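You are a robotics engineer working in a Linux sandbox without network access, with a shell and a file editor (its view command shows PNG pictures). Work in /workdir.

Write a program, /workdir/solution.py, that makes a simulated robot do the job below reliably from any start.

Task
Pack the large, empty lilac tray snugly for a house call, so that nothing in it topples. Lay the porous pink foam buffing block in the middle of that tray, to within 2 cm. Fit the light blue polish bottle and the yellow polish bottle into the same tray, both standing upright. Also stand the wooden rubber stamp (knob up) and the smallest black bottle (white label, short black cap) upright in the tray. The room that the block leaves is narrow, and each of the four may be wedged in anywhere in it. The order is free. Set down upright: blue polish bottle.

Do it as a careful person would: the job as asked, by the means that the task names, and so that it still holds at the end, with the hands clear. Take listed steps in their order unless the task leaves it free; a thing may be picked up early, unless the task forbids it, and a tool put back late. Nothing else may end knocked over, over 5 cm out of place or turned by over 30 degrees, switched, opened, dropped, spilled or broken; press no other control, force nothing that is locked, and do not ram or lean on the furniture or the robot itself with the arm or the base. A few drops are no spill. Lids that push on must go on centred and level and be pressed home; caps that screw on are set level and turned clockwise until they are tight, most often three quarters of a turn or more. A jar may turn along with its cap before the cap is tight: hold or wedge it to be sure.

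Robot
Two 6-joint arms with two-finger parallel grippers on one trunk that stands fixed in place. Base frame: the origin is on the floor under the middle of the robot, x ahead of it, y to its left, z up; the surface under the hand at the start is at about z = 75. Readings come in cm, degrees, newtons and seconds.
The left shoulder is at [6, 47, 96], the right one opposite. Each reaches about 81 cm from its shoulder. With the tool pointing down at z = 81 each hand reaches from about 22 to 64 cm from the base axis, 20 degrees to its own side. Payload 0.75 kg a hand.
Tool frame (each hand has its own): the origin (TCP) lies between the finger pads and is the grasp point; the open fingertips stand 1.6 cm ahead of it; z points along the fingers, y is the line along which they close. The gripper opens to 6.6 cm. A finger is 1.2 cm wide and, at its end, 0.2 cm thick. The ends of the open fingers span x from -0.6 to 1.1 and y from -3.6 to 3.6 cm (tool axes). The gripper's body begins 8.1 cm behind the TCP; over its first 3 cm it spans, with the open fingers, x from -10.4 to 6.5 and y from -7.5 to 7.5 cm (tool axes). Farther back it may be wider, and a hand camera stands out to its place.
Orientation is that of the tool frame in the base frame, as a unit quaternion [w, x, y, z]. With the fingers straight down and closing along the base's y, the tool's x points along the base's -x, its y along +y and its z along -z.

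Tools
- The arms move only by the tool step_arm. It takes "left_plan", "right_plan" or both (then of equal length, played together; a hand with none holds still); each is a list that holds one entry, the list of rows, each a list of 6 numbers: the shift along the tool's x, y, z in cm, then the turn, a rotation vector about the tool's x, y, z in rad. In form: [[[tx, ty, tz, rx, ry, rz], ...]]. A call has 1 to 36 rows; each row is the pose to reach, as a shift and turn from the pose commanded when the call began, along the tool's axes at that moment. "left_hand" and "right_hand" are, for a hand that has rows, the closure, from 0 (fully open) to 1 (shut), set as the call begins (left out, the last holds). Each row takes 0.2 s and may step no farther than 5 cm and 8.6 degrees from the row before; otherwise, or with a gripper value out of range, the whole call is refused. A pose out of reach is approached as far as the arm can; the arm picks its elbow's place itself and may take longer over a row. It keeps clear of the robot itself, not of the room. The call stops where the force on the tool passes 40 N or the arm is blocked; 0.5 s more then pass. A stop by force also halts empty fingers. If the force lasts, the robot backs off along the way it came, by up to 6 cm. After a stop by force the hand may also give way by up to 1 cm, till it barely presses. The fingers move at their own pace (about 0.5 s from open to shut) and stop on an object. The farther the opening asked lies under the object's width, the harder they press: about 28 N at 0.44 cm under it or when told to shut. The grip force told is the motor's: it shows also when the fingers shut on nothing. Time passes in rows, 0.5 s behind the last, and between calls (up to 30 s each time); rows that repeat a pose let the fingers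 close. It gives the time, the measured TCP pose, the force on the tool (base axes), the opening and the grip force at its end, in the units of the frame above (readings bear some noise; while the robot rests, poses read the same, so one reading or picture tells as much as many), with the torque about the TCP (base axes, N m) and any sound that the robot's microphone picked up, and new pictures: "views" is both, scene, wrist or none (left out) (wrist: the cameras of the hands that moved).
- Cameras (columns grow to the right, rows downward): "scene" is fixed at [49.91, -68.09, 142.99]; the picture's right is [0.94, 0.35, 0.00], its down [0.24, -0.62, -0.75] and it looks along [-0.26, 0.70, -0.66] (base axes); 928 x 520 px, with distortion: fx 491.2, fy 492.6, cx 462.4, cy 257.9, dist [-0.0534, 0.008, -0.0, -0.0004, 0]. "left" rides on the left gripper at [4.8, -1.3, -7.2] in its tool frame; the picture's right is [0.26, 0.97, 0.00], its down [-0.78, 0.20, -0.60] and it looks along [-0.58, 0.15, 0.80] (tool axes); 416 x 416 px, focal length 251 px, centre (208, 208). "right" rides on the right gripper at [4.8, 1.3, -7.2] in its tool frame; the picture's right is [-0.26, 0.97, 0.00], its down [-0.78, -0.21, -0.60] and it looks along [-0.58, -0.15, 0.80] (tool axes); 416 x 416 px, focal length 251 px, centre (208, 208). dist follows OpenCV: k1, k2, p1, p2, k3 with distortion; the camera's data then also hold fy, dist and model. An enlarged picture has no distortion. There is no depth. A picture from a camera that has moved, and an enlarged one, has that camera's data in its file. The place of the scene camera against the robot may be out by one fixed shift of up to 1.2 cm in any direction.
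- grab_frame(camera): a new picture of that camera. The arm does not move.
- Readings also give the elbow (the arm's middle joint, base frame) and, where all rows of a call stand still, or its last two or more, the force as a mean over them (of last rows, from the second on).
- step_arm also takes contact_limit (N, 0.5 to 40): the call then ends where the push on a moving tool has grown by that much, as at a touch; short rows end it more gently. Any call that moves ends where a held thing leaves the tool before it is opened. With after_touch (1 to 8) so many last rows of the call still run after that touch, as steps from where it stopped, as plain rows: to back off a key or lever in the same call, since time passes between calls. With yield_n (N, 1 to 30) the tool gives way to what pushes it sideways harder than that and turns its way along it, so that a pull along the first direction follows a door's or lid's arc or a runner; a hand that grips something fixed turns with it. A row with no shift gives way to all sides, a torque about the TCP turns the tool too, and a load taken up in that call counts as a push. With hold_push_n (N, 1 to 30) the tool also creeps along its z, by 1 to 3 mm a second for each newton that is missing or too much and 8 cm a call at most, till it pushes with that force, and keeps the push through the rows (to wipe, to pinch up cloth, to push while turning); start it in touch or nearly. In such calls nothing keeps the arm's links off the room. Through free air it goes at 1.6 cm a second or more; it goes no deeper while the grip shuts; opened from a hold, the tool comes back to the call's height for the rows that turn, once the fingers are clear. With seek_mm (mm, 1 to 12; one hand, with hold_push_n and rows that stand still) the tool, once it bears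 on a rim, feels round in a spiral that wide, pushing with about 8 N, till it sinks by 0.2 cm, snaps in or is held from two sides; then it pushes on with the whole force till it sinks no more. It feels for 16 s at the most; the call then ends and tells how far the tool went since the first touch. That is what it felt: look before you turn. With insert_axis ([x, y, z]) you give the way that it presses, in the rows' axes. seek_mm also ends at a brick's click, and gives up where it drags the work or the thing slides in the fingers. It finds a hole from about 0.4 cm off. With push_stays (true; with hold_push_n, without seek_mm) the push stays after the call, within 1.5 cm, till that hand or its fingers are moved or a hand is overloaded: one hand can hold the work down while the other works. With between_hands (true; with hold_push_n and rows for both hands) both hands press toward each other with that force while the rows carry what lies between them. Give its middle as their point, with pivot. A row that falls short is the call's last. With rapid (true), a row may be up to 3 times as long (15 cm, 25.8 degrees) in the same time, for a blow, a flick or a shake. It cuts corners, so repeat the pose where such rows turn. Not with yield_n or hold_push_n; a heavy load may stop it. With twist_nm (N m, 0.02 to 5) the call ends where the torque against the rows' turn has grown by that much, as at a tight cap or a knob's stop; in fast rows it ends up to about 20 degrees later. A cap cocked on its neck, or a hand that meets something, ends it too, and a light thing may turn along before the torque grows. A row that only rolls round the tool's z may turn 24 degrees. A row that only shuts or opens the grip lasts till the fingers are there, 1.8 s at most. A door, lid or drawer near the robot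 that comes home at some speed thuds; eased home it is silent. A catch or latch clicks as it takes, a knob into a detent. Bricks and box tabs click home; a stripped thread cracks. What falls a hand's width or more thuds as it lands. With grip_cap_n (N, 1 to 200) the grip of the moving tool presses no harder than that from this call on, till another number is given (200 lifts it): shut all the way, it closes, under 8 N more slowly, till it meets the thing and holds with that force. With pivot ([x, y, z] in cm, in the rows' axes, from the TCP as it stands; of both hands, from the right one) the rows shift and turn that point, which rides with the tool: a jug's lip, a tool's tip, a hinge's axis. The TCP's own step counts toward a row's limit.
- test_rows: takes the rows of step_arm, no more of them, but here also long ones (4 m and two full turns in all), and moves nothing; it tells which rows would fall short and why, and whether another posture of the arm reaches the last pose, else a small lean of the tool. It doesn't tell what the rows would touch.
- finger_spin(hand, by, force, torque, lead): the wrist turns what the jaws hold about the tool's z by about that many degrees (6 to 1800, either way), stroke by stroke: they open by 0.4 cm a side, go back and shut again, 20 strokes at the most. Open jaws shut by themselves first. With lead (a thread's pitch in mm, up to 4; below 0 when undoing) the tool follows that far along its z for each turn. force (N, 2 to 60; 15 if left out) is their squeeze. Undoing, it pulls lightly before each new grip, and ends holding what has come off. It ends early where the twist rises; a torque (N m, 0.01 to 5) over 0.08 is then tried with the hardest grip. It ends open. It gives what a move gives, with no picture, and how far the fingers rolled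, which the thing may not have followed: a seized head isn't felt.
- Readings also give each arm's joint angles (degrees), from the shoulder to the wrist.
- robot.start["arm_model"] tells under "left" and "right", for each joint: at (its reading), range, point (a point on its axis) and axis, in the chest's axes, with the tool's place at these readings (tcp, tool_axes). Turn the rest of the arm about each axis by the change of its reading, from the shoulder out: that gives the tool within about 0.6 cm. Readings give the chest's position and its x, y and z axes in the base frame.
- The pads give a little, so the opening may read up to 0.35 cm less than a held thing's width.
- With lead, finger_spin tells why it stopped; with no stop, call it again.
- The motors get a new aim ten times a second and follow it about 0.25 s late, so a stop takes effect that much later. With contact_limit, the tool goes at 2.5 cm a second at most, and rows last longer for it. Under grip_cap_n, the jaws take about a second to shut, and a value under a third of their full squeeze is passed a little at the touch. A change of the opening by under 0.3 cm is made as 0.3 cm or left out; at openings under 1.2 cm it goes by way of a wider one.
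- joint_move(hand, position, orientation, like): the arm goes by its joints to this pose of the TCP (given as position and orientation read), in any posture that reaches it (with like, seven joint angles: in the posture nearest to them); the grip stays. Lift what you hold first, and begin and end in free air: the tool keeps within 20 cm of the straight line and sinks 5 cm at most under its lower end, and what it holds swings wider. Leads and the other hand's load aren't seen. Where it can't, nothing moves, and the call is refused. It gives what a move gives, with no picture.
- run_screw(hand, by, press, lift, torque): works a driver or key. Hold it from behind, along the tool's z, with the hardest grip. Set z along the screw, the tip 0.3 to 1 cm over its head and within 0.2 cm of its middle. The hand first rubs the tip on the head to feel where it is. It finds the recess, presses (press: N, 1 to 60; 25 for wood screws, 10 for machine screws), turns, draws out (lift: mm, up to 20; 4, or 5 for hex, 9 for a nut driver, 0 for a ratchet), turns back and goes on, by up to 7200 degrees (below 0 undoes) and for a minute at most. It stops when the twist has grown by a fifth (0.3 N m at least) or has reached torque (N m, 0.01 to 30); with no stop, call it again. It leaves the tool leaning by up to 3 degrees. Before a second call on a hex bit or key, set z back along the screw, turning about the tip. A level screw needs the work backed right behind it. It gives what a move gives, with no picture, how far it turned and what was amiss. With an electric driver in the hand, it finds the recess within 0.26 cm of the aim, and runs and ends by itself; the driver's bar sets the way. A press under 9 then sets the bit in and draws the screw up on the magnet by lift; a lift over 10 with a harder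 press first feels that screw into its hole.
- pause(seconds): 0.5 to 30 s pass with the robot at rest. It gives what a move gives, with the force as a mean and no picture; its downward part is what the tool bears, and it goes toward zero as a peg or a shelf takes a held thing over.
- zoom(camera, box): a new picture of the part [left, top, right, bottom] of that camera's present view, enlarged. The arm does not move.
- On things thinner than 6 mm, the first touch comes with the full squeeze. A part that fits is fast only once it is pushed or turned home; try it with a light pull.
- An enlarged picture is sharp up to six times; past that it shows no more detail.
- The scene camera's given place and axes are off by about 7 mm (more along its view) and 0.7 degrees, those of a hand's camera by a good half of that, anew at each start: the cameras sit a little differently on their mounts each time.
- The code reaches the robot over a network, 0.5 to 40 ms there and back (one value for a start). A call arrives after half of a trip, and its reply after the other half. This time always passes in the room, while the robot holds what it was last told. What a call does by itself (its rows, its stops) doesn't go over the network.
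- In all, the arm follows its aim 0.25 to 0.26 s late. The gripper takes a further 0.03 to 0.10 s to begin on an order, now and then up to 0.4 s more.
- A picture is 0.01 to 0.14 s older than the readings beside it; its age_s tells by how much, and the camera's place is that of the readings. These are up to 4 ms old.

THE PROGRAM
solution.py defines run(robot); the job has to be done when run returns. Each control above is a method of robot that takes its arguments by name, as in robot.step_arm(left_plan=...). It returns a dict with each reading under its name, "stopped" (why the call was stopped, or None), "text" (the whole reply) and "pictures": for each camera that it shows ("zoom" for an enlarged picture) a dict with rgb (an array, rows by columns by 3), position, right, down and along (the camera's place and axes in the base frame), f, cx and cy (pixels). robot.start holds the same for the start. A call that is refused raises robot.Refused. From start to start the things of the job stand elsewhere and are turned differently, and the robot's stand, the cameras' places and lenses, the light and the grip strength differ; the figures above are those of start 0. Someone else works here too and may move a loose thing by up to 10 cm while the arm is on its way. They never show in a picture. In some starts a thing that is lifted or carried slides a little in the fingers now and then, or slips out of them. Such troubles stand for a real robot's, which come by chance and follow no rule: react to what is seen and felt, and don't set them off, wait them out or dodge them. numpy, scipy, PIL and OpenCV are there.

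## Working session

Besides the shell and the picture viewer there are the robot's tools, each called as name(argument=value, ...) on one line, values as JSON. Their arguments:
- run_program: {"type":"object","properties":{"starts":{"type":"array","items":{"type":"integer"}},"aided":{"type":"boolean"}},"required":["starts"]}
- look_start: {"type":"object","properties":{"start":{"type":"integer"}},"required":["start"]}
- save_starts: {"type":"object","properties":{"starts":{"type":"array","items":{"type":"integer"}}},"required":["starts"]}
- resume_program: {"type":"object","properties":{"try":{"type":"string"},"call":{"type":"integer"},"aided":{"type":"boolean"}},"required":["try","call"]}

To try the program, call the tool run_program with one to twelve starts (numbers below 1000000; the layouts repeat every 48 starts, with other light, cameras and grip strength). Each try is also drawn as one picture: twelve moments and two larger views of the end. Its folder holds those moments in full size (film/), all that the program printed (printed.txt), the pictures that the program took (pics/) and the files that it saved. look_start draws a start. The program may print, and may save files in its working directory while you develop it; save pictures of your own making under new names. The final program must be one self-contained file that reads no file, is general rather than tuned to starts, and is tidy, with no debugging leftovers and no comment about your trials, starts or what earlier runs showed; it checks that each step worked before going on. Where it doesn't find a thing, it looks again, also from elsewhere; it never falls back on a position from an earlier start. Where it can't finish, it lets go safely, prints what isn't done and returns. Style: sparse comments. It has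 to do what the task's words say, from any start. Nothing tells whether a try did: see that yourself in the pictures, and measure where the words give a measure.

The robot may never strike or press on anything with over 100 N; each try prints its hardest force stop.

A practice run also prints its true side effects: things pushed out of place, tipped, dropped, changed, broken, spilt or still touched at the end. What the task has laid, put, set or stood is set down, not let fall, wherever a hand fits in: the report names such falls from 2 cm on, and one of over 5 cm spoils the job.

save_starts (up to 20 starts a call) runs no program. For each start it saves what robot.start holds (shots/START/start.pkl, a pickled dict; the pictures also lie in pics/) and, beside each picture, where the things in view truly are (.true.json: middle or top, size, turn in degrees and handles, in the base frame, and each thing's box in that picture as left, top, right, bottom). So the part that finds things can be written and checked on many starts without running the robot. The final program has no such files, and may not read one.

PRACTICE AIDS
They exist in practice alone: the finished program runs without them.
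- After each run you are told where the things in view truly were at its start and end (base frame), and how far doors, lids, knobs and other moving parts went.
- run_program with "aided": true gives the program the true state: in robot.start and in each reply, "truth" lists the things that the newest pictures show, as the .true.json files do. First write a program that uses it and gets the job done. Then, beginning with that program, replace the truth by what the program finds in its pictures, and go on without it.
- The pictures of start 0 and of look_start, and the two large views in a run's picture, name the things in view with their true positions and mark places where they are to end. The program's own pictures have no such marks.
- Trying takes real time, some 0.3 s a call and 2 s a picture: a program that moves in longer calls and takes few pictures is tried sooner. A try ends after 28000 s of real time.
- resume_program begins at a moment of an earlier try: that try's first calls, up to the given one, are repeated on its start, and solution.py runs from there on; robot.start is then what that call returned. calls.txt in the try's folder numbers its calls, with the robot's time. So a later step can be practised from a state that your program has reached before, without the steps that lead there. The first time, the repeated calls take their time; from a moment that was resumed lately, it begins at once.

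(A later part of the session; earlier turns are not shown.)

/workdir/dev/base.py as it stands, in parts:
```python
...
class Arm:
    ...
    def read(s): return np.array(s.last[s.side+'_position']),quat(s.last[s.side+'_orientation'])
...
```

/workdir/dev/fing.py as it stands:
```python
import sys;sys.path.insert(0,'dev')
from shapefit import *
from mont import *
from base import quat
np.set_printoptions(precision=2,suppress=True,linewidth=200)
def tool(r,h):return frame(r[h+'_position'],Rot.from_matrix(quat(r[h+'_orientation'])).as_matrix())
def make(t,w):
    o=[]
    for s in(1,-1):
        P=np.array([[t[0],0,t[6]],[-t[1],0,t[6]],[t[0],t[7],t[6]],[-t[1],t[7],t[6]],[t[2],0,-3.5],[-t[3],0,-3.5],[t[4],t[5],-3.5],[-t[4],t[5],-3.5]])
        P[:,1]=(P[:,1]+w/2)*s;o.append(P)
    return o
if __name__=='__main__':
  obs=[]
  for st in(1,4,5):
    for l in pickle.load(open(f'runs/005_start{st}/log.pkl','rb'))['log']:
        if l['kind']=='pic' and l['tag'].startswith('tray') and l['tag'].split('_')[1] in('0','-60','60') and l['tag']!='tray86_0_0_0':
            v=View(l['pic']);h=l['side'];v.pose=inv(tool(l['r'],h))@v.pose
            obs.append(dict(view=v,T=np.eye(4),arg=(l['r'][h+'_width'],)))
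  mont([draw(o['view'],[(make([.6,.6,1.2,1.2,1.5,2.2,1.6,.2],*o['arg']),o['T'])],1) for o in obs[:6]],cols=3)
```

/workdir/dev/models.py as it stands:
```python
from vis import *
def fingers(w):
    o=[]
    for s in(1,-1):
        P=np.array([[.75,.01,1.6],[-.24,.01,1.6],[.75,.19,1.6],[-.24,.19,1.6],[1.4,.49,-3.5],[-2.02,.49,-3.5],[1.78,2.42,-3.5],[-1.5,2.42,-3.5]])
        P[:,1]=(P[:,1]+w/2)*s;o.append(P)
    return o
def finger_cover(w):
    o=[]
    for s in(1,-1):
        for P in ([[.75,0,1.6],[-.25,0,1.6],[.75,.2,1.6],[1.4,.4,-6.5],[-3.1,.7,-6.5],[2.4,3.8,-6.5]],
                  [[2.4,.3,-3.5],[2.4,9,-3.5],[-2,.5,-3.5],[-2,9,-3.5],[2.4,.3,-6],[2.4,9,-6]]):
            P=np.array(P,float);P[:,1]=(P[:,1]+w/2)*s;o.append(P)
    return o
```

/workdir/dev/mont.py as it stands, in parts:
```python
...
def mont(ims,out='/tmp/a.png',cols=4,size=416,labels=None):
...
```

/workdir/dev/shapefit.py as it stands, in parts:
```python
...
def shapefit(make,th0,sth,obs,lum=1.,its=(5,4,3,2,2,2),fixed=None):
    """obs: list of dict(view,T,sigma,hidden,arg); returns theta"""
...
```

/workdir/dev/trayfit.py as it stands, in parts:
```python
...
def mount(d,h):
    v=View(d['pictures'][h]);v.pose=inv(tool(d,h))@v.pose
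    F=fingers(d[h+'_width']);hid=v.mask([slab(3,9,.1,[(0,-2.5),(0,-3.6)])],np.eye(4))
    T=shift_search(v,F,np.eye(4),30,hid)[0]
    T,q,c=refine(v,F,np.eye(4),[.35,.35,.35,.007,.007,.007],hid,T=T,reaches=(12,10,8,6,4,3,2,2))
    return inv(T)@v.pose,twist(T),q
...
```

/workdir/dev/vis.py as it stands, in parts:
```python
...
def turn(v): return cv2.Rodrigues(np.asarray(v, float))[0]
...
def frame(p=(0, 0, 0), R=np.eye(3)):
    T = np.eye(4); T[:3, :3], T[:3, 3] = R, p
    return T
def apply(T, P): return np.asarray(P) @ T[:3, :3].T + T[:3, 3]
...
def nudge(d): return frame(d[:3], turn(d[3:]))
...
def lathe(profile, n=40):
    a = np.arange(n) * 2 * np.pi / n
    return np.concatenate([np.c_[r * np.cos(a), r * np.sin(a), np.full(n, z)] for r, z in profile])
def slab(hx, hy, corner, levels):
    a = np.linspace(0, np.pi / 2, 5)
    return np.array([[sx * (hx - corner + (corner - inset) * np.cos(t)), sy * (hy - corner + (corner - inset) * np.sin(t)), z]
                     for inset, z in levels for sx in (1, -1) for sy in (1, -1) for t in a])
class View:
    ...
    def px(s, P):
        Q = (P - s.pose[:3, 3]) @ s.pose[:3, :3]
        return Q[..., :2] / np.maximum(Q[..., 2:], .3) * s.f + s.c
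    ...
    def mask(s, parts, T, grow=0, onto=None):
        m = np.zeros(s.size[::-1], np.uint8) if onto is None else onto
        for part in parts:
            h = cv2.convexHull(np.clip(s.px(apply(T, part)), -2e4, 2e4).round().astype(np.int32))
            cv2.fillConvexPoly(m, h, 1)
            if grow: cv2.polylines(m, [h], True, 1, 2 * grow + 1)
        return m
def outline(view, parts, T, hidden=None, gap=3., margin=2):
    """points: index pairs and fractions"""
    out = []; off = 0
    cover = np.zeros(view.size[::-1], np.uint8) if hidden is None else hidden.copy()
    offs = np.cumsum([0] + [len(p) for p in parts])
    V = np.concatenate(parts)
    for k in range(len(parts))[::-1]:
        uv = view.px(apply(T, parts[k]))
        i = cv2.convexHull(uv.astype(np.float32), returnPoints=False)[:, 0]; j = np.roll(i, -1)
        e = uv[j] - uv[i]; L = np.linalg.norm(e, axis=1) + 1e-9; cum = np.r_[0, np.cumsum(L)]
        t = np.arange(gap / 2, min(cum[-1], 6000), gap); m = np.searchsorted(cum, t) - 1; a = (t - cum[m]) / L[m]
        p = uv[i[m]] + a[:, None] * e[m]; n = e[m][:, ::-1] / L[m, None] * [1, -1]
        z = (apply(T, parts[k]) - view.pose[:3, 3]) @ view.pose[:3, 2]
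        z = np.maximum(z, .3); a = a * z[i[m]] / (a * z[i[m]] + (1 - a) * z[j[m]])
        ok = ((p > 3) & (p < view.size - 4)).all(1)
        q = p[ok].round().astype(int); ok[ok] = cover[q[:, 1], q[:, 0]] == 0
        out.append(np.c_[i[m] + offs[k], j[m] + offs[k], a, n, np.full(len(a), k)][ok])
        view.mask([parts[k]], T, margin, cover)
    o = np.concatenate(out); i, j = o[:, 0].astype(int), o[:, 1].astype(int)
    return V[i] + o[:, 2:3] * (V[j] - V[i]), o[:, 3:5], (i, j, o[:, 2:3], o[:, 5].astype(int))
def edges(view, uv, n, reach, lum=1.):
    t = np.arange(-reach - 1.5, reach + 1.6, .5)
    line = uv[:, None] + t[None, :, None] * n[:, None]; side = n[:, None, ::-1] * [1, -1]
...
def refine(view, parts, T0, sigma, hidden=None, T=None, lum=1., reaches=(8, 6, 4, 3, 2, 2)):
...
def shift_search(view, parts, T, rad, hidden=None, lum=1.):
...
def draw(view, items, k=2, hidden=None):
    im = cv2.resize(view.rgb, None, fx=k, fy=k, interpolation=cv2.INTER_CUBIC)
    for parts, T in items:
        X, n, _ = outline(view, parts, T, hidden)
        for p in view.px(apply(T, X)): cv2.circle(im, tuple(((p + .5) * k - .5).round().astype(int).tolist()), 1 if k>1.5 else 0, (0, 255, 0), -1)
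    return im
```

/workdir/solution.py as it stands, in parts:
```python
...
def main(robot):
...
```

View /tmp/a.png

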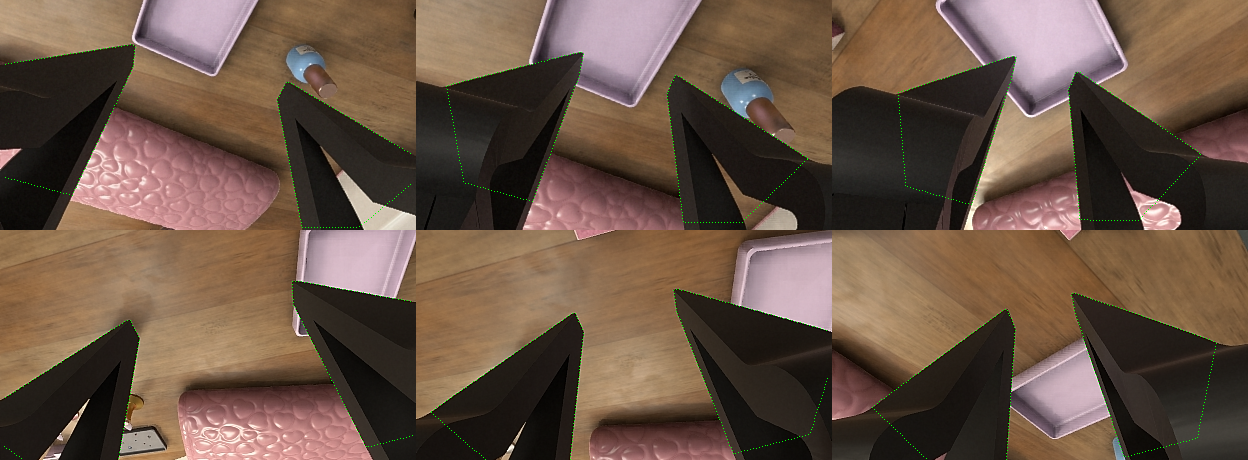

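```bash
cd /workdir; python3 - <<'E'
s=open('dev/vis.py').read()
s=s.replace("""    o = np.concatenate(out); i, j""","""    o = np.concatenate(out)
    if callable(getattr(parts,'keep',None)):
        i, j = o[:, 0].astype(int), o[:, 1].astype(int); o = o[parts.keep(V[i] + o[:, 2:3] * (V[j] - V[i]))]
    i, j""")
open('dev/vis.py','w').write(s)
s=open('dev/models.py').read()
s=s.replace("def fingers(w):\n    o=[]","class Parts(list): keep=None\ndef fingers(w):\n    o=Parts();o.keep=lambda X:X[:,2]>-2")
open('dev/models.py','w').write(s)
s=open('dev/trayfit.py').read()
s=s.replace("hid=v.mask([slab(3,9,.1,[(0,-2.5),(0,-3.6)])],np.eye(4))","hid=None")
open('dev/trayfit.py','w').write(s)
E
python3 dev/trayfit.py
```

```text
[-0.26  0.46 -0.2   0.    0.    0.  ] 0.7469879518072289
[-0.51  0.02  0.02  0.    0.   -0.  ] 0.9935897435897436
[ 0.26 -0.2   0.2  -0.    0.    0.  ] 1.0
[ 0.44 -0.   -0.73  0.    0.   -0.  ] 0.9941520467836257
[ 0.25 -0.24 -0.39  0.   -0.   -0.01] 0.754601226993865
[-0.13 -0.33 -0.15  0.   -0.   -0.  ] 1.0
med res 0.06547258551633173 sd [0.01 0.01 0.02 0.04 0.09 0.07]
[5.5  4.5  0.61 0.13 0.41 0.04]
1 left tray92_0_0_0 [-0.5   0.56  1.23] [0.09 2.64 4.03] 0.06
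1 left tray86_0_0_0.4 [-0.61  1.1  -0.23] [0.66 1.77 4.26] 0.18
1 left tray86_-60_0_0.6 [-0.56  1.14 -1.11] [ 0.29 -0.62  4.44] 0.1
1 left tray86_-120_0_1 [ 0.64  1.29 -0.7 ] [-4.16 -0.63  3.35] 0.51
1 left tray86_50_0_0 [-0.82 -0.06  0.59] [2.7  0.98 3.57] 0.18
1 left tray88_-50_20_0 [ 0.43  0.51 -0.23] [-0.05  2.06  5.25] 0.09
1 left tray86_0_0_0 [-1.64  1.09  0.01] [ 0.15 -4.03  1.75] 0.68
4 left tray92_0_0_0 [-0.12  0.42  0.03] [-1.14  2.95  2.15] 0.06
4 left tray86_0_0_0.4 [-0.08  0.44  0.1 ] [-1.32  3.02  2.61] 0.05
4 left tray86_-60_0_0.6 [-0.27  0.31  0.09] [-0.16  1.89  2.6 ] 0.08
4 left tray86_-120_0_1 [-0.01  0.38  0.17] [-0.17  3.18  2.55] 0.08
4 left tray86_50_0_0 [-0.07  0.39  0.12] [-0.96  2.81  2.7 ] 0.05
4 left tray88_-50_20_0 [ 0.2   0.52 -0.05] [-0.51  3.01  3.06] 0.06
4 left tray86_0_0_0 [-0.05  0.41  0.09] [-1.15  3.19  2.63] 0.05
4 right tray92_0_0_0 [-0.07  0.62 -0.15] [ 0.33 -2.84  0.4 ] 0.06
4 right tray86_0_0_0.4 [-0.15  0.61 -0.12] [ 0.4  -2.91  0.83] 0.05
4 right tray86_60_0_0.6 [-0.11  0.59 -0.15] [ 0.39 -2.81  0.84] 0.04
4 right tray86_120_0_1 [0.22 0.66 0.12] [-0.38 -1.2   1.12] 0.05
4 right tray86_-50_0_0 [0.51 0.32 0.16] [-0.95 -0.85  0.88] 0.06
4 right tray88_50_20_0 [-0.33  0.75  0.09] [ 0.69 -2.21  1.73] 0.07
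4 right tray86_0_0_0 [-0.14  0.56 -0.15] [ 0.65 -2.9   0.82] 0.06
5 left tray92_0_0_0 [-0.35 -0.04 -0.3 ] [-2.69  3.04 -0.32] 0.07
5 left tray86_0_0_0.4 [-0.16 -0.07 -0.23] [-2.35  3.17  0.35] 0.06
5 left tray86_-60_0_0.6 [-0.31 -0.03 -0.18] [-2.54  3.69  0.46] 0.07
5 left tray86_-120_0_1 [-0.4   0.06 -0.14] [-1.98  3.77  0.41] 0.08
5 left tray86_50_0_0 [-0.06  0.2  -0.19] [-2.99  3.27  0.48] 0.06
5 left tray88_-50_20_0 [ 0.16  0.12 -0.19] [-1.67  2.85  1.18] 0.05
5 left tray86_0_0_0 [-0.14  0.01 -0.2 ] [-2.86  3.57  0.47] 0.05
5 right tray92_0_0_0 [-0.07  0.28 -0.47] [-1.04 -2.33  2.6 ] 0.05
5 right tray86_0_0_0.4 [-0.07  0.22 -0.47] [-1.21 -2.2   2.85] 0.06
5 right tray86_60_0_0.6 [ 0.06  0.08 -0.45] [-0.83 -1.79  2.95] 0.08
5 right tray86_120_0_1 [ 0.03  0.17 -0.47] [-1.11 -2.58  2.93] 0.05
5 right tray86_-50_0_0 [-0.07  0.27 -0.48] [-0.91 -2.53  2.88] 0.05
5 right tray88_50_20_0 [-0.19  0.31 -0.35] [-1.39 -2.54  3.44] 0.06
5 right tray86_0_0_0 [-0.08  0.21 -0.47] [-1.04 -2.18  3.03] 0.07
```

View /tmp/a.png

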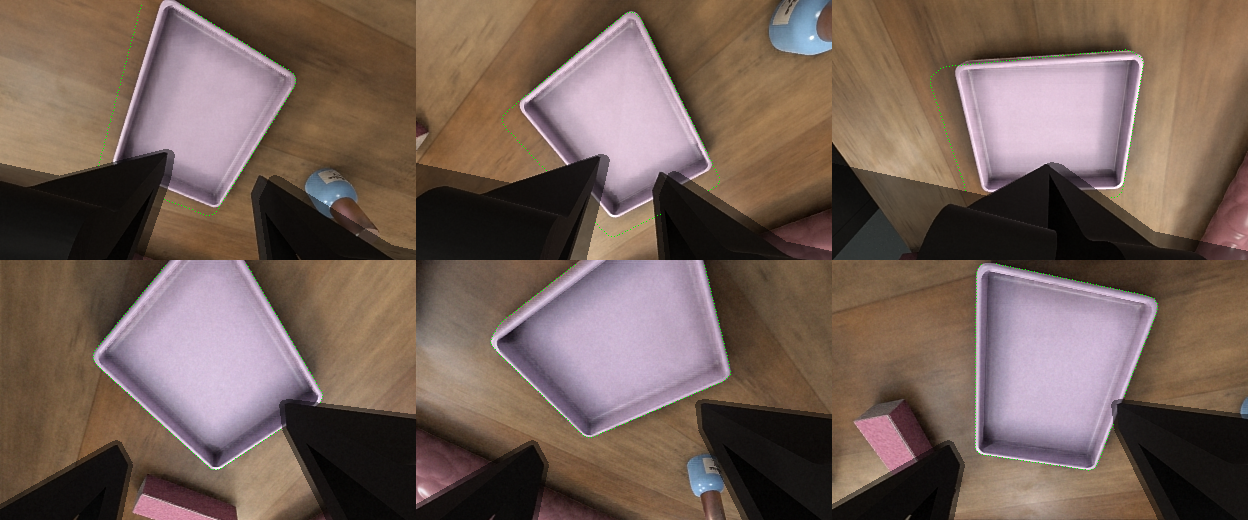

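```bash
cd /workdir; cat >> dev/vis.py <<'E'
def search(view, parts, T0, sigma, hidden=None, lum=1., rad=30, tries=12, good=.9):
    rng = np.random.default_rng(0); best = (T0, -1, None)
    for k in range(tries):
        T = T0 @ nudge(rng.normal(size=6) * sigma * [0, 0, 1, .7, .7, 1] * (k > 0))
        if len(outline(view, parts, T, hidden)[0]) < 10: continue
        T = shift_search(view, parts, T, rad, hidden, lum)[0]
        r = refine(view, parts, T0, sigma, hidden, T, lum, (12, 9, 7, 5, 4, 3, 2, 2) if k % 2 else (6, 5, 4, 3, 2, 2))
        if r[1] > best[1]: best = r
        if best[1] > good: break
    return best
E
python3 - <<'E'
s=open('/workdir/dev/trayfit.py').read()
s=s.replace("""    T=shift_search(v,F,np.eye(4),30,hid)[0]
    T,q,c=refine(v,F,np.eye(4),[.35,.35,.35,.007,.007,.007],hid,T=T,reaches=(12,10,8,6,4,3,2,2))""","    T,q,c=search(v,F,np.eye(4),np.array([.35,.35,.45,.007,.007,.007]),good=.97)")
open('/workdir/dev/trayfit.py','w').write(s)
E
cat > dev/objfit.py <<'E'
from trayfit import *
import json
def polish(t): return [lathe([(t[0],0),(t[1],.25),(1.5,t[2]),(t[3],2.6),(t[4],3.1),(t[5],3.5),(.85,t[6])]),lathe([(t[7],t[8]),(t[9],7.1),(t[10],7.2)])]
def primer(t): return [lathe([(t[0],0),(1.,.2),(t[1],3.3),(t[2],3.7),(.6,t[3])]),lathe([(t[4],t[5]),(t[6],6.7),(t[7],6.8)])]
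def stamp(t): return [slab(t[0],t[0],.05,[(0,0),(0,.3)]),slab(1.2,1.2,t[1],[(.08,t[2]),(0,t[2]+.12),(0,t[3]-.12),(.1,t[3])]),lathe([(t[4],t[3]),(t[5],3.3)]),lathe([(t[5],3.3),(t[6],4.6),(t[7],5.2),(t[8],5.7),(t[9],6.1),(t[10],6.4),(t[11],6.6)])]
def block(t): return [slab(4.5,t[0],.1,[(t[2],0),(0,.1),(0,t[1]-.1),(t[2],t[1])])]
cfg={'polish':(polish,[1.3,1.48,1.5,1.48,1.35,1.1,3.75,.93,3.75,.78,.72]),'primer':(primer,[.9,1,.9,3.95,.8,4.05,.72,.66]),'stamp':(stamp,[1.08,.15,.3,1.7,.65,.45,.88,1.05,1.08,.95,.7,.3]),'block':(block,[1.25,2.5,.05])}
OB={k:[] for k in cfg}
def add(v,name,t,hid,sg,rad):
    key=[k for k in cfg if k in name][0];mk,th=cfg[key]
    T0=frame([*t['centre'][:2],t['foot_top_z'][0]],turn([0,0,np.radians(t['yaw'])]))
    T,q,c=search(v,mk(th),T0,np.array(sg),hid,rad=rad,good=.8)
    OB[key].append(dict(view=v,T=T,T0=T0,sigma=sg,hidden=hid,q=q))
for run in('004_start0','005_start1'):
    d=pickle.load(open(f'runs/{run}/log.pkl','rb'));M={}
    for h in('left','right'):M[h],a,q=mount(d['start'],h);print(a,q)
    for l in d['log']:
        if l['kind']=='pic' and l['tag'].endswith(('side','at','above','lifted')):
            h=l['side'];TT=tool(l['r'],h);v=View(l['pic'],TT@M[h]);name=l['tag'].rsplit(' ',1)[0]
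            if l['tag'].endswith('side') and v.f<300:continue
            hid=v.mask(finger_cover(l['r'][h+'_width']),TT,3)
            add(v,name,[t for t in l['truth'] if t['name']==name][0],hid,[.7,.7,.5,.05,.05,.06],25*v.f/251)
S=pickle.load(open('shots/0/start.pkl','rb'))
for i,name in [(1,'sky polish bottle'),(2,'lemon polish bottle'),(3,'primer bottle'),(4,'rubber stamp'),(6,'buffing block')]:
    p=json.load(open(f'runs/003_start0/pics/00{i}_zoom.json'));p['rgb']=cv2.imread(f'runs/003_start0/pics/00{i}_zoom.png')[...,::-1]
    p['rgb']=cv2.resize(p['rgb'],None,fx=.5,fy=.5,interpolation=cv2.INTER_AREA)
    for k in('f','cx','cy'):p[k]/=2
    add(View(p),name,[t for t in json.load(open('shots/0/pics/000_scene.true.json'))['things'] if t['name']==name][0],None,[1,1,.5,.01,.01,.02],50)
ims=[]
for k,(mk,th) in cfg.items():
    th=shapefit(mk,th,[.12]*len(th),OB[k],its=(5,4,4,3,3,2,2,2));print(k,th,[round(float(o['res']),2) for o in OB[k]])
    for o in OB[k]:
        v=o['view'];uv=v.px(apply(o['T'],np.concatenate(mk(th))));c=(uv.max(0)+uv.min(0))/2;r=np.ptp(uv,axis=0).max()*.55
        im=draw(v,[(mk(th),o['T'])],2,o['hidden']);ims.append(cv2.getRectSubPix(im,(int(4*r),)*2,tuple(2*c)))
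mont(ims,cols=7,size=220)
E
python3 dev/objfit.py
```

```text
[-0.11  0.08 -0.02  0.   -0.   -0.  ] 0.9871794871794872
[-0.11 -0.21 -0.25  0.    0.   -0.  ] 0.9939024390243902
[-0.56  0.    0.28  0.01  0.   -0.02] 0.8717948717948718
[-0.51  0.02  0.02  0.    0.   -0.  ] 0.9935897435897436
med res 0.1568358952389538 sd [0.04 0.01 0.12 0.01 0.01 0.04 0.12 0.01 0.02 0.01 0.02]
polish [1.17 1.48 1.51 1.5  1.4  1.13 3.75 0.9  3.84 0.77 0.72] [0.2, 0.18, 0.11, 0.19, 0.14, 0.14, 0.2, 0.11, 0.16]
med res 0.21123941610722394 sd [0.04 0.01 0.02 0.12 0.01 0.03 0.01 0.03]
primer [0.82 0.98 0.93 3.95 0.81 4.05 0.7  0.65] [0.14, 0.22, 0.14, 0.26, 0.27]
med res 0.43701902740409243 sd [0.04 0.06 0.03 0.03 0.01 0.01 0.02 0.01 0.01 0.01 0.04 0.07]
stamp [1.11 0.25 0.31 1.67 0.62 0.47 0.92 1.1  1.09 1.03 0.72 0.31] [0.5, 0.26, 0.33, 0.49, 0.53]
med res 0.09094398301699674 sd [0.02 0.07 0.04]
block [1.27 2.43 0.05] [0.07, 0.12, 0.23, 0.05]
```

View /tmp/a.png

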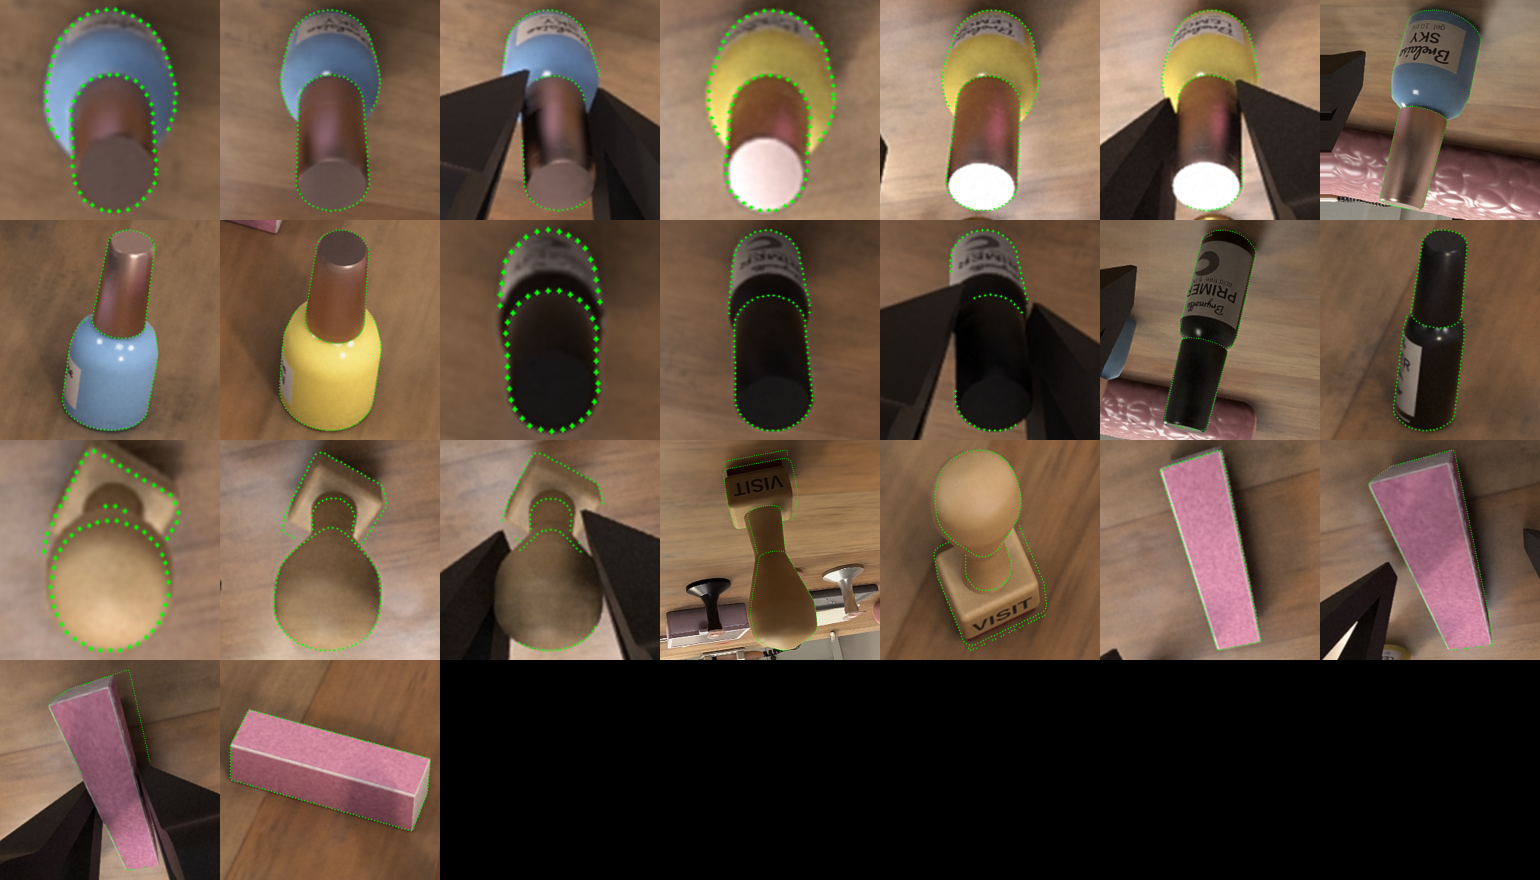

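```bash
cd /workdir; python3 - <<'E'
s=open('dev/objfit.py').read()
a=s.index('def stamp');b=s.index('def block')
s=s[:a]+"""def stamp(t):
    o=Parts([slab(t[0],t[0],.05,[(0,0),(0,.3)]),slab(t[12],t[12],t[1],[(.1,t[2]),(0,t[2]+.12),(0,t[3]-.12),(.1,t[3])]),lathe([(t[4],t[3]),(t[5],3.2)]),lathe([(t[5],3.2),(t[6],4.6),(t[7],5.2),(t[8],5.7),(t[9],6.1),(t[10],6.4),(t[11],6.6)])]);o.keep=lambda X:abs(X[:,2]-3.2)>.02
    return o
"""+s[b:]
s=s.replace("[1.08,.15,.3,1.7,.65,.45,.88,1.05,1.08,.95,.7,.3]","[1.0,.15,.3,1.6,.65,.5,1.0,1.18,1.18,1.08,.8,.3,1.1]")
s=s.replace("for k,(mk,th) in cfg.items():\n","for k,(mk,th) in list(cfg.items())[2:3]:\n").replace("cols=7,size=220","cols=5,size=260")
s=s.replace("sg,hid,rad=rad,good=.8","sg,hid,rad=rad,good=.95").replace("np.array(sg),hid,rad=rad,good=.8","np.array(sg),hid,rad=rad,good=.95,tries=30")
s=s.replace("M[h],a,q=mount(d['start'],h);print(a,q)","M[h],a,q=mount(d['start'],h)")
open('dev/objfit.py','w').write(s)
E
python3 dev/objfit.py
cat > dev/armtest.py <<'E'
import numpy as np, cv2, pickle
from scipy.spatial.transform import Rotation as Rot
def turn(v): return cv2.Rodrigues(np.asarray(v, float))[0]
def turn_of(R): return Rot.from_matrix(R).as_rotvec()
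def frame(p=(0, 0, 0), R=np.eye(3)):
    T = np.eye(4); T[:3, :3], T[:3, 3] = R, p
    return T
inv = np.linalg.inv
def twist(T): return np.r_[T[:3, 3], turn_of(T[:3, :3])]
J6=[0,1,3,4,5,6]
LOG=[]
class Arm:
    def __init__(s,robot,side):
        s.robot,s.side=robot,side;start=robot.start;m=start['arm_model'][side]
        C=np.array(start['chest axes']).T;o=np.array(start['chest position'])
        s.at=np.radians(m['at'])[J6];s.pt=np.array(m['point'])[J6]@C.T+o;s.ax=np.array(m['axis'])[J6]@C.T
        s.ax/=np.linalg.norm(s.ax,axis=1)[:,None]
        s.home=frame(C@m['tcp']+o,Rot.from_matrix(C@np.array(m['tool_axes']).T).as_matrix())
        s.read(start);s.aim=s.q.copy()
        s.lag=np.radians([[-.1,-1.5,-.6,-.15,-.2,-.2],[.1,.7,.4,.15,.2,.2]])
    def fk(s,q):
        R=np.eye(3);t=np.zeros(3);A=[];P=[]
        for a,p,d in zip(s.ax,s.pt,q-s.at):
            A.append(R@a);P.append(R@p+t)
            Q=turn(a*d);t=t+R@(p-Q@p);R=R@Q
        T=frame(t,R)@s.home;A=np.array(A)
        return T,np.r_[np.cross(A,T[:3,3]-np.array(P)).T,A.T]
    def ik(s,T,q):
        for i in range(30):
            F,J=s.fk(q);e=np.r_[T[:3,3]-F[:3,3],turn_of(T[:3,:3]@F[:3,:3].T)]
            if abs(e).max()<1e-4:break
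            q=q+np.clip(np.linalg.solve(J,e),-.3,.3)
        return q
    def read(s,r):
        q=np.radians(r[s.side+'_joint angles'])[J6];T,J=s.fk(q)
        s.q=q+J[:3].T@np.linalg.solve(J[:3]@J[:3].T+np.eye(3)*300,r[s.side+'_position']-T[:3,3]);s.T=s.fk(s.q)[0]
    def go(s,T,gain=.7,hold=1,tag=''):
        q1=s.ik(T,s.q);n=int(max(np.linalg.norm(T[:3,3]-s.T[:3,3])/1.6,abs(q1-s.q).max()/.08))+2
        q=s.q;lag=s.aim-s.q;rows=[];A=inv(s.fk(s.aim)[0]);q0=s.q
        for k in range(1,n+1):
            u=(1-np.cos(np.pi*k/n))/2
            qk=s.ik(frame(s.T[:3,3]*(1-u)+T[:3,3]*u,s.fk(s.q*(1-u)+q1*u)[0][:3,:3]),q)
            d=(qk-q)*n if n>2 else q1-s.q
            way=np.sign(d)*(abs(d)>np.radians(.06));lag=np.where(way>0,s.lag[1],np.where(way<0,s.lag[0],lag));q=qk
            rows.append(list(twist(A@s.fk(q+lag)[0])))
        r=s.robot.step_arm(**{s.side+'_plan':[rows+rows[-1:]*hold]})
        s.aim=q+lag;s.read(r);e=s.aim-s.q
        for j in range(6):
            if way[j]:s.lag[int(way[j]>0),j]+=gain*(e[j]-s.lag[int(way[j]>0),j])
        LOG.append(dict(side=s.side,tag=tag,T=T,got=s.T,q0=q0,q1=q1,q=s.q,aim=s.aim,lag=lag,stop=r['stopped']))
def run(robot):
    rng=np.random.default_rng(1);D=turn([0,np.pi,0])
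    for side,sg in(('left',1),('right',-1)):
        A=Arm(robot,side)
        for c in([30,14*sg],[38,0]):
            for rep in range(2):
                p=np.array([*c,92.]);A.go(frame(p,D),tag='big')
                for dz in(-1,-1.5,-1.2,-.6):
                    p=p+[*rng.normal(size=2)*.15,dz]
                    for it in range(3):A.go(frame(p,D),tag=f'it{it}',hold=1+2*rep)
                A.go(frame(p+[0,0,2],D),tag='lift')
        A.go(frame([30,30*sg,100],D),tag='big')
    pickle.dump(LOG,open('log.pkl','wb'))
E
cp dev/armtest.py solution.py
```

```text
med res 0.1675086166413104 sd [0.05 0.04 0.03 0.03 0.01 0.01 0.01 0.01 0.01 0.01 0.03 0.08 0.01]
stamp [0.9  0.2  0.36 1.59 0.7  0.54 1.   1.18 1.15 1.07 0.78 0.24 1.14] [0.25, 0.23, 0.26, 0.11, 0.2]
```

View /tmp/a.png

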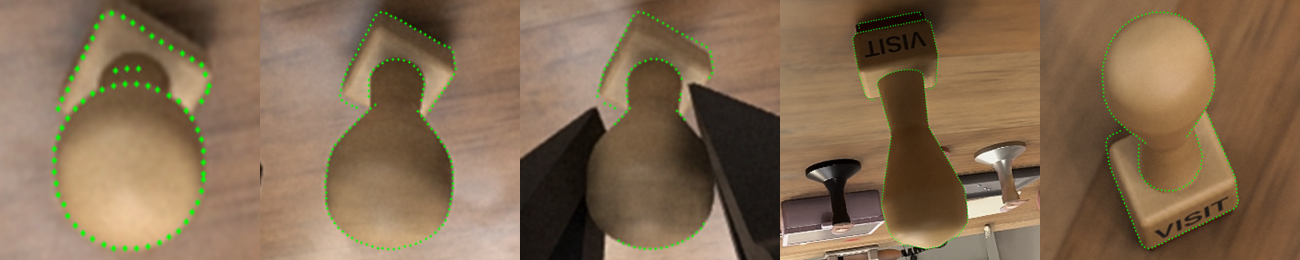

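run_program(starts=[2], aided=true)

```text
start 2: the program crashed; ended at 51 s after 34 calls; force stops 0; side effects: none; picture: runs/006_start2/film.png
truly, at the start (base frame, cm): buffing block middle [26.8, -4.1, 76.2], turned 0.0 degrees; swab tray top [38.5, 9.9, 75.4], turned 171.0 degrees; primer bottle middle [32.0, 32.0, 77.4], turned -90.0 degrees; rubber stamp middle [29.8, -20.7, 78.3], turned 19.0 degrees; sky polish bottle middle [40.0, 23.0, 77.4], turned -90.0 degrees; lemon polish bottle middle [40.0, -13.0, 77.4], turned -90.0 degrees; lemon brush cap middle [40.0, -13.0, 78.9], turned -90.0 degrees; sky brush cap middle [40.0, 23.0, 78.9], turned -90.0 degrees; practice nail middle [50.5, -16.5, 78.6], turned 0.0 degrees; primer brush cap middle [32.0, 32.0, 78.7], turned -90.0 degrees; swab tray middle [38.5, 9.9, 75.9], turned 171.0 degrees; gold nail stand middle [50.5, -16.5, 76.8], turned 0.0 degrees; practice nail middle [51.1, -21.7, 78.6], turned 0.0 degrees; silver nail stand middle [51.1, -21.7, 76.8], turned 0.0 degrees; practice nail middle [50.5, -26.9, 78.6], turned 0.0 degrees; pink nail stand middle [50.5, -26.9, 76.8], turned 0.0 degrees
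truly, at the end (base frame, cm): buffing block middle [26.8, -4.1, 76.2], turned 0.0 degrees; swab tray top [38.5, 9.9, 75.4], turned 171.0 degrees; primer bottle middle [32.0, 32.0, 77.4], turned -90.0 degrees; rubber stamp middle [29.8, -20.7, 78.3], turned 19.0 degrees; sky polish bottle middle [40.0, 23.0, 77.4], turned -90.0 degrees; lemon polish bottle middle [40.0, -13.0, 77.4], turned -90.0 degrees; sky brush cap middle [40.0, 23.0, 78.9], turned -90.0 degrees; primer brush cap middle [32.0, 32.0, 78.7], turned -90.0 degrees; swab tray middle [38.5, 9.9, 75.9], turned 171.0 degrees; lemon brush cap middle [40.0, -13.0, 78.9], turned -90.0 degrees; practice nail middle [50.5, -16.5, 78.6], turned 0.0 degrees; gold nail stand middle [50.5, -16.5, 76.8], turned 0.0 degrees; practice nail middle [51.1, -21.7, 78.6], turned 0.0 degrees; silver nail stand middle [51.1, -21.7, 76.8], turned 0.0 degrees; practice nail middle [50.5, -26.9, 78.6], turned 0.0 degrees; pink nail stand middle [50.5, -26.9, 76.8], turned 0.0 degrees
Traceback (most recent call last):
  File "solution.py", line 60, in run
    for it in range(3):A.go(frame(p,D),tag=f'it{it}',hold=1+2*rep)
                       ~~~~^^^^^^^^^^^^^^^^^^^^^^^^^^^^^^^^^^^^^^^
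  File "solution.py", line 46, in go
    r=s.robot.step_arm(**{s.side+'_plan':[rows+rows[-1:]*hold]})
Refused: row 1 steps farther than a row can; nothing moved
```

```bash
cd /workdir; python3 - <<'E'
s=open('dev/armtest.py').read()
s=s.replace("for c in([30,14*sg],[38,0])","for c in([30,14*sg],[36,2*sg])").replace("p=np.array([*c,92.])","p=np.array([*c,89.])")
s=s.replace("            rows.append(list(twist(A@s.fk(q+lag)[0])))","""            row=twist(A@s.fk(q+lag)[0]);last=np.array(rows[-1]) if rows else np.zeros(6)
            m=int(max(np.linalg.norm((row-last)[:3])/4.8,np.linalg.norm((row-last)[3:])/.145))+1
            rows+=[list(last+(row-last)*(i+1)/m) for i in range(m)]""")
s=s.replace("def run(robot):\n","def run(robot):\n    try:main(robot)\n    finally:pickle.dump(LOG,open('log.pkl','wb'))\ndef main(robot):\n")
open('dev/armtest.py','w').write(s)
E
cp dev/armtest.py solution.py
cat > dev/armrep.py <<'E'
import pickle,sys,numpy as np
np.set_printoptions(precision=2,suppress=True,linewidth=200)
L=pickle.load(open(sys.argv[1]+'/log.pkl','rb'))
E={}
for i,l in enumerate(L):
    e=(l['got']@[0,0,6,1]-l['T']@[0,0,6,1])[:3];E.setdefault(l['tag'],[]).append([np.hypot(*e[:2]),abs(e[2])])
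    if len(sys.argv)>2 and int(sys.argv[2])<=i<int(sys.argv[3]):print(l['tag'],e,'want',np.degrees(l['q1']-l['q0'])[[1,2,4]],'got',np.degrees(l['q']-l['q0'])[[1,2,4]],'lag',np.degrees(l['lag'])[[1,2,4]],np.degrees(l['aim']-l['q'])[[1,2,4]])
for k,v in E.items():print(k,np.mean(v,0),np.max(v,0))
E
```

```text
(no output)
```

run_program(starts=[2], aided=true)

```text
start 2: the program crashed; ended at 88 s after 57 calls; force stops 0; side effects: none; picture: runs/007_start2/film.png
truly, at the start (base frame, cm): buffing block middle [26.8, -4.1, 76.2], turned 0.0 degrees; swab tray top [38.5, 9.9, 75.4], turned 171.0 degrees; primer bottle middle [32.0, 32.0, 77.4], turned -90.0 degrees; rubber stamp middle [29.8, -20.7, 78.3], turned 19.0 degrees; sky polish bottle middle [40.0, 23.0, 77.4], turned -90.0 degrees; lemon polish bottle middle [40.0, -13.0, 77.4], turned -90.0 degrees; lemon brush cap middle [40.0, -13.0, 78.9], turned -90.0 degrees; sky brush cap middle [40.0, 23.0, 78.9], turned -90.0 degrees; practice nail middle [50.5, -16.5, 78.6], turned 0.0 degrees; primer brush cap middle [32.0, 32.0, 78.7], turned -90.0 degrees; swab tray middle [38.5, 9.9, 75.9], turned 171.0 degrees; gold nail stand middle [50.5, -16.5, 76.8], turned 0.0 degrees; practice nail middle [51.1, -21.7, 78.6], turned 0.0 degrees; silver nail stand middle [51.1, -21.7, 76.8], turned 0.0 degrees; practice nail middle [50.5, -26.9, 78.6], turned 0.0 degrees; pink nail stand middle [50.5, -26.9, 76.8], turned 0.0 degrees
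truly, at the end (base frame, cm): buffing block middle [26.8, -4.1, 76.2], turned 0.0 degrees; swab tray top [38.5, 9.9, 75.4], turned 171.0 degrees; primer bottle middle [32.0, 32.0, 77.4], turned -90.0 degrees; rubber stamp middle [29.8, -20.7, 78.3], turned 19.0 degrees; sky polish bottle middle [40.0, 23.0, 77.4], turned -90.0 degrees; lemon polish bottle middle [40.0, -13.0, 77.4], turned -90.0 degrees; primer brush cap middle [32.0, 32.0, 78.7], turned -90.0 degrees; sky brush cap middle [40.0, 23.0, 78.9], turned -90.0 degrees; lemon brush cap middle [40.0, -13.0, 78.9], turned -90.0 degrees; swab tray middle [38.5, 9.9, 75.9], turned 171.0 degrees; practice nail middle [50.5, -16.5, 78.6], turned 0.0 degrees; gold nail stand middle [50.5, -16.5, 76.8], turned 0.0 degrees; practice nail middle [51.1, -21.7, 78.6], turned 0.0 degrees; silver nail stand middle [51.1, -21.7, 76.8], turned 0.0 degrees; practice nail middle [50.5, -26.9, 78.6], turned 0.0 degrees; pink nail stand middle [50.5, -26.9, 76.8], turned 0.0 degrees
Traceback (most recent call last):
  File "solution.py", line 54, in run
    try:main(robot)
        ~~~~^^^^^^^
  File "solution.py", line 67, in main
    A.go(frame([30,30*sg,100],D),tag='big')
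    ~~~~^^^^^^^^^^^^^^^^^^^^^^^^^^^^^^^^^^^
  File "solution.py", line 48, in go
    r=s.robot.step_arm(**{s.side+'_plan':[rows+rows[-1:]*hold]})
Refused: the rows must be a list of 1 to 36 entries
```

```bash
cd /workdir; python3 dev/armrep.py $(ls -d runs/* | tail -1) 0 42
```

```text
big [-0.04  0.14 -0.08] want [ 12.09  20.68 -33.27] got [ 12.11  20.83 -33.19] lag [ 0.7  0.4 -0.2] [ 0.69  0.25 -0.27]
it0 [0.06 0.06 0.02] want [ 0.78  0.81 -1.82] got [ 0.89  0.59 -1.5 ] lag [ 0.69  0.29 -0.25] [ 0.58  0.51 -0.57]
it1 [ 0.04  0.02 -0.04] want [-0.11  0.22 -0.32] got [-0.01  0.15 -0.27] lag [-1.5   0.45 -0.47] [-1.6   0.52 -0.52]
it2 [ 0.   -0.05 -0.01] want [-0.1   0.07 -0.05] got [-0.03 -0.01 -0.04] lag [-1.57  0.5  -0.52] [-1.64  0.59 -0.54]
it0 [ 0.12 -0.1  -0.04] want [ 1.67  0.66 -2.33] got [ 1.76  0.62 -2.64] lag [ 0.62  0.56 -0.51] [ 0.53  0.6  -0.2 ]
it1 [-0.08  0.04 -0.05] want [-0.09  0.04  0.31] got [-0.08  0.15  0.32] lag [-1.62  0.6   0.2 ] [-1.63  0.5   0.19]
it2 [ 0.2 -0.1  0.2] want [-0.01 -0.1  -0.01] got [-0.09 -0.41  0.09] lag [-1.63 -0.6   0.19] [-1.55 -0.29  0.08]
it0 [-0.08  0.02 -0.1 ] want [ 1.35  0.99 -2.04] got [ 1.4   1.13 -2.18] lag [ 0.55  0.59 -0.29] [ 0.5   0.45 -0.15]
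it1 [ 0.06  0.1  -0.01] want [-0.05 -0.15  0.14] got [ 0.16 -0.47  0.63] lag [ 0.5  -0.38  0.19] [ 0.29 -0.05 -0.31]
it2 [-0.19  0.16  0.01] want [-0.21  0.33 -0.5 ] got [-0.44  0.67 -0.4 ] lag [-1.63  0.49 -0.2 ] [-1.4   0.14 -0.29]
it0 [0.15 0.14 0.18] want [ 0.69  0.29 -1.19] got [ 0.37  0.41 -1.12] lag [ 0.52  0.25 -0.26] [ 0.83  0.13 -0.33]
it1 [0.01 0.09 0.  ] want [ 0.32 -0.12 -0.07] got [ 0.27 -0.05 -0.02] lag [ 0.74 -0.15 -0.31] [ 0.78 -0.23 -0.36]
it2 [ 0.02  0.08 -0.09] want [ 0.05 -0.07 -0.05] got [ 0.17 -0.07 -0.01] lag [ 0.78 -0.2  -0.36] [ 0.66 -0.2  -0.4 ]
lift [-0.07  0.05 -0.02] want [-2.19 -1.21  3.23] got [-2.36 -0.9   3.02] lag [-1.47 -0.2  -0.16] [-1.3  -0.51  0.05]
big [0.13 0.06 0.07] want [-2.01 -1.94  4.03] got [-2.13 -1.92  4.  ] lag [-1.35 -0.42 -0.01] [-1.24 -0.44  0.03]
it0 [ 0.02 -0.07  0.1 ] want [ 1.01  0.77 -1.65] got [ 0.9   0.73 -1.68] lag [ 0.77  0.16 -0.35] [ 0.88  0.2  -0.32]
it1 [-0.03  0.   -0.13] want [0.11 0.04 0.03] got [ 0.14  0.29 -0.33] lag [ 0.85  0.2  -0.32] [ 0.82 -0.04  0.04]
it2 [-0.03  0.07 -0.16] want [-0.03 -0.24  0.36] got [ 0.18 -0.23  0.39] lag [ 0.82 -0.43  0.02] [ 0.6  -0.45 -0.01]
it0 [ 0.02 -0.12  0.04] want [ 1.13  1.2  -2.58] got [ 1.23  0.95 -2.48] lag [ 0.83  0.19 -0.33] [ 0.72  0.45 -0.43]
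it1 [ 0.05 -0.12  0.03] want [-0.11  0.25 -0.1 ] got [-0.03  0.06 -0.11] lag [-1.27  0.37 -0.4 ] [-1.34  0.57 -0.39]
it2 [ 0.06 -0.1   0.05] want [-0.07  0.2   0.01] got [-0.04  0.03 -0.  ] lag [-1.32  0.51 -0.39] [-1.35  0.67 -0.37]
it0 [-0.38  0.06 -0.09] want [ 1.13  1.03 -2.  ] got [ 0.97  1.5  -2.09] lag [ 0.75  0.62 -0.39] [ 0.91  0.15 -0.3 ]
it1 [-0.15 -0.02 -0.03] want [ 0.16 -0.48  0.09] got [ 0.29 -0.62  0.39] lag [ 0.86 -0.44 -0.  ] [ 0.73 -0.3  -0.31]
it2 [-0.07 -0.   -0.01] want [-0.13  0.14 -0.3 ] got [-0.06  0.04 -0.09] lag [-1.34  0.29 -0.33] [-1.42  0.39 -0.54]
it0 [ 0.1  -0.21  0.04] want [ 0.39  0.73 -1.31] got [ 0.6   0.29 -1.21] lag [ 0.77  0.36 -0.48] [ 0.56  0.8  -0.58]
it1 [ 0.07  0.02 -0.06] want [-0.21  0.44 -0.1 ] got [-0.02  0.28 -0.  ] lag [-1.4   0.67 -0.55] [-1.58  0.84 -0.65]
it2 [ 0.02  0.24 -0.05] want [-0.19  0.16 -0.1 ] got [-0.41  0.65 -0.36] lag [-1.53  0.79 -0.62] [-1.3   0.3  -0.36]
lift [ 0.14  0.03 -0.09] want [-1.85 -1.7   3.55] got [-1.8  -1.56  3.16] lag [-1.37 -0.34 -0.22] [-1.41 -0.48  0.17]
big [-1.51  3.41 -0.78] want [ 23.69 -45.77  22.28] got [ 15.81 -30.05  14.33] lag [ 0.62 -0.44  0.06] [  8.5  -16.16   8.  ]
it0 [-1.55  3.46 -0.12] want [  8.46 -14.83   6.49] got [ 0.12  0.46 -0.64] lag [  6.14 -11.44   5.62] [ 14.48 -26.73  12.75]
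it1 [-1.63  3.42 -0.2 ] want [  8.34 -15.29   7.13] got [ 0.04  0.07 -0.1 ] lag [ 11.98 -22.15  10.61] [ 20.27 -37.51  17.84]
it2 [-1.66  3.45 -0.24] want [  8.29 -15.37   7.23] got [0.03 0.04 0.02] lag [ 17.78 -32.9   15.67] [ 26.04 -48.31  22.88]
it0 [-1.8   2.69 -0.44] want [  9.01 -13.85   4.91] got [ 2.8  -1.58 -0.59] lag [ 23.56 -43.69  20.72] [ 29.76 -55.95  26.21]
it1 [-0.19  3.39 -0.57] want [  6.2  -12.26   5.49] got [ 0.41 -0.49 -0.3 ] lag [ 27.9  -52.27  24.56] [ 33.69 -64.05  30.35]
it2 [-1.45  2.27 -0.74] want [  5.79 -11.78   5.79] got [ 0.08  0.2  -0.79] lag [ 31.96 -60.51  28.62] [ 37.66 -72.49  35.2 ]
it0 [-1.7   2.67 -0.64] want [  6.54 -11.16   4.93] got [ 0.02  2.21 -2.2 ] lag [ 35.95 -68.9   33.22] [ 42.47 -82.26  40.36]
it1 [-2.54  4.08 -2.32] want [  6.52 -13.37   7.14] got [ 0.02  3.48 -1.52] lag [ 40.51 -78.25  38.22] [ 47.   -95.1   46.88]
it2 [-3.59  5.38 -1.39] want [  6.49 -16.85   8.66] got [-4.54  6.32 -2.67] lag [ 45.06 -90.05  44.28] [  56.08 -113.21   55.61]
it0 [-3.91  8.8  -1.24] want [ 11.39 -22.65  10.46] got [-5.09 10.09 -5.71] lag [  52.77 -106.26   52.21] [  69.25 -139.     68.38]
it1 [-8.43 13.45 -2.22] want [ 16.48 -32.74  16.17] got [-8.74 17.47 -9.11] lag [  64.31 -129.18   63.53] [  89.52 -179.39   88.8 ]
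it2 [-15.82  24.39  -4.19] want [ 25.21 -50.21  25.27] got [-15.21  30.2  -15.29] lag [  81.96 -164.32   81.22] [ 122.38 -244.73  121.79]
lift [-16.65  25.15  -5.81] want [ 39.16 -82.    43.42] got [-2.62  2.48 -0.3 ] lag [ 110.26 -220.61  109.62] [ 152.04 -305.09  153.34]
big [8.65 2.22] [30.57  7.94]
it0 [8.54 1.3 ] [30.96  7.07]
it1 [8.91 1.53] [29.57  6.96]
it2 [9.74 1.56] [29.07  5.98]
lift [14.74  3.03] [30.16  6.21]
```

```bash
cd /workdir; python3 - <<'E'
s=open('dev/armtest.py').read()
s=s[:s.index('def main')]+'''def main(robot):
    D=turn([0,np.pi,0]);np.set_printoptions(precision=2,suppress=True,linewidth=220)
    R=Arm(robot,'right');R.go(frame([30,-35,100],D))
    A=Arm(robot,'left');u=np.array([.6,-.8,0])
    def raw(T,hold=1):
        r=robot.step_arm(left_plan=[[list(twist(inv(A.fk(A.aim)[0])@T))]*(1+hold)]);q=A.ik(T,A.aim);A.aim=q;A.read(r)
        return np.degrees(A.aim-A.q)
    for rr in(40,52):
        A.go(frame(np.array([6,47,86])+u*rr,D),gain=0)
        for st,n in((1,1),(.03,14),(.1,6),(.3,5),(1,2)):
            E=np.array([raw(frame(u*st)@A.fk(A.aim)[0]) for i in range(n)])
            print(rr,st,'\\n',E[:,[2,4]].T)
    for j,st in((5,.1),(4,.08),(0,.03)):
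        raw(A.fk(A.aim+np.eye(6)[j]*.01)[0])
        print(j,np.array([raw(A.fk(A.aim+np.eye(6)[j]*np.radians(st))[0])[j] for i in range(14)]))
'''
open('solution.py','w').write(s)
E
```

```text
(no output)
```

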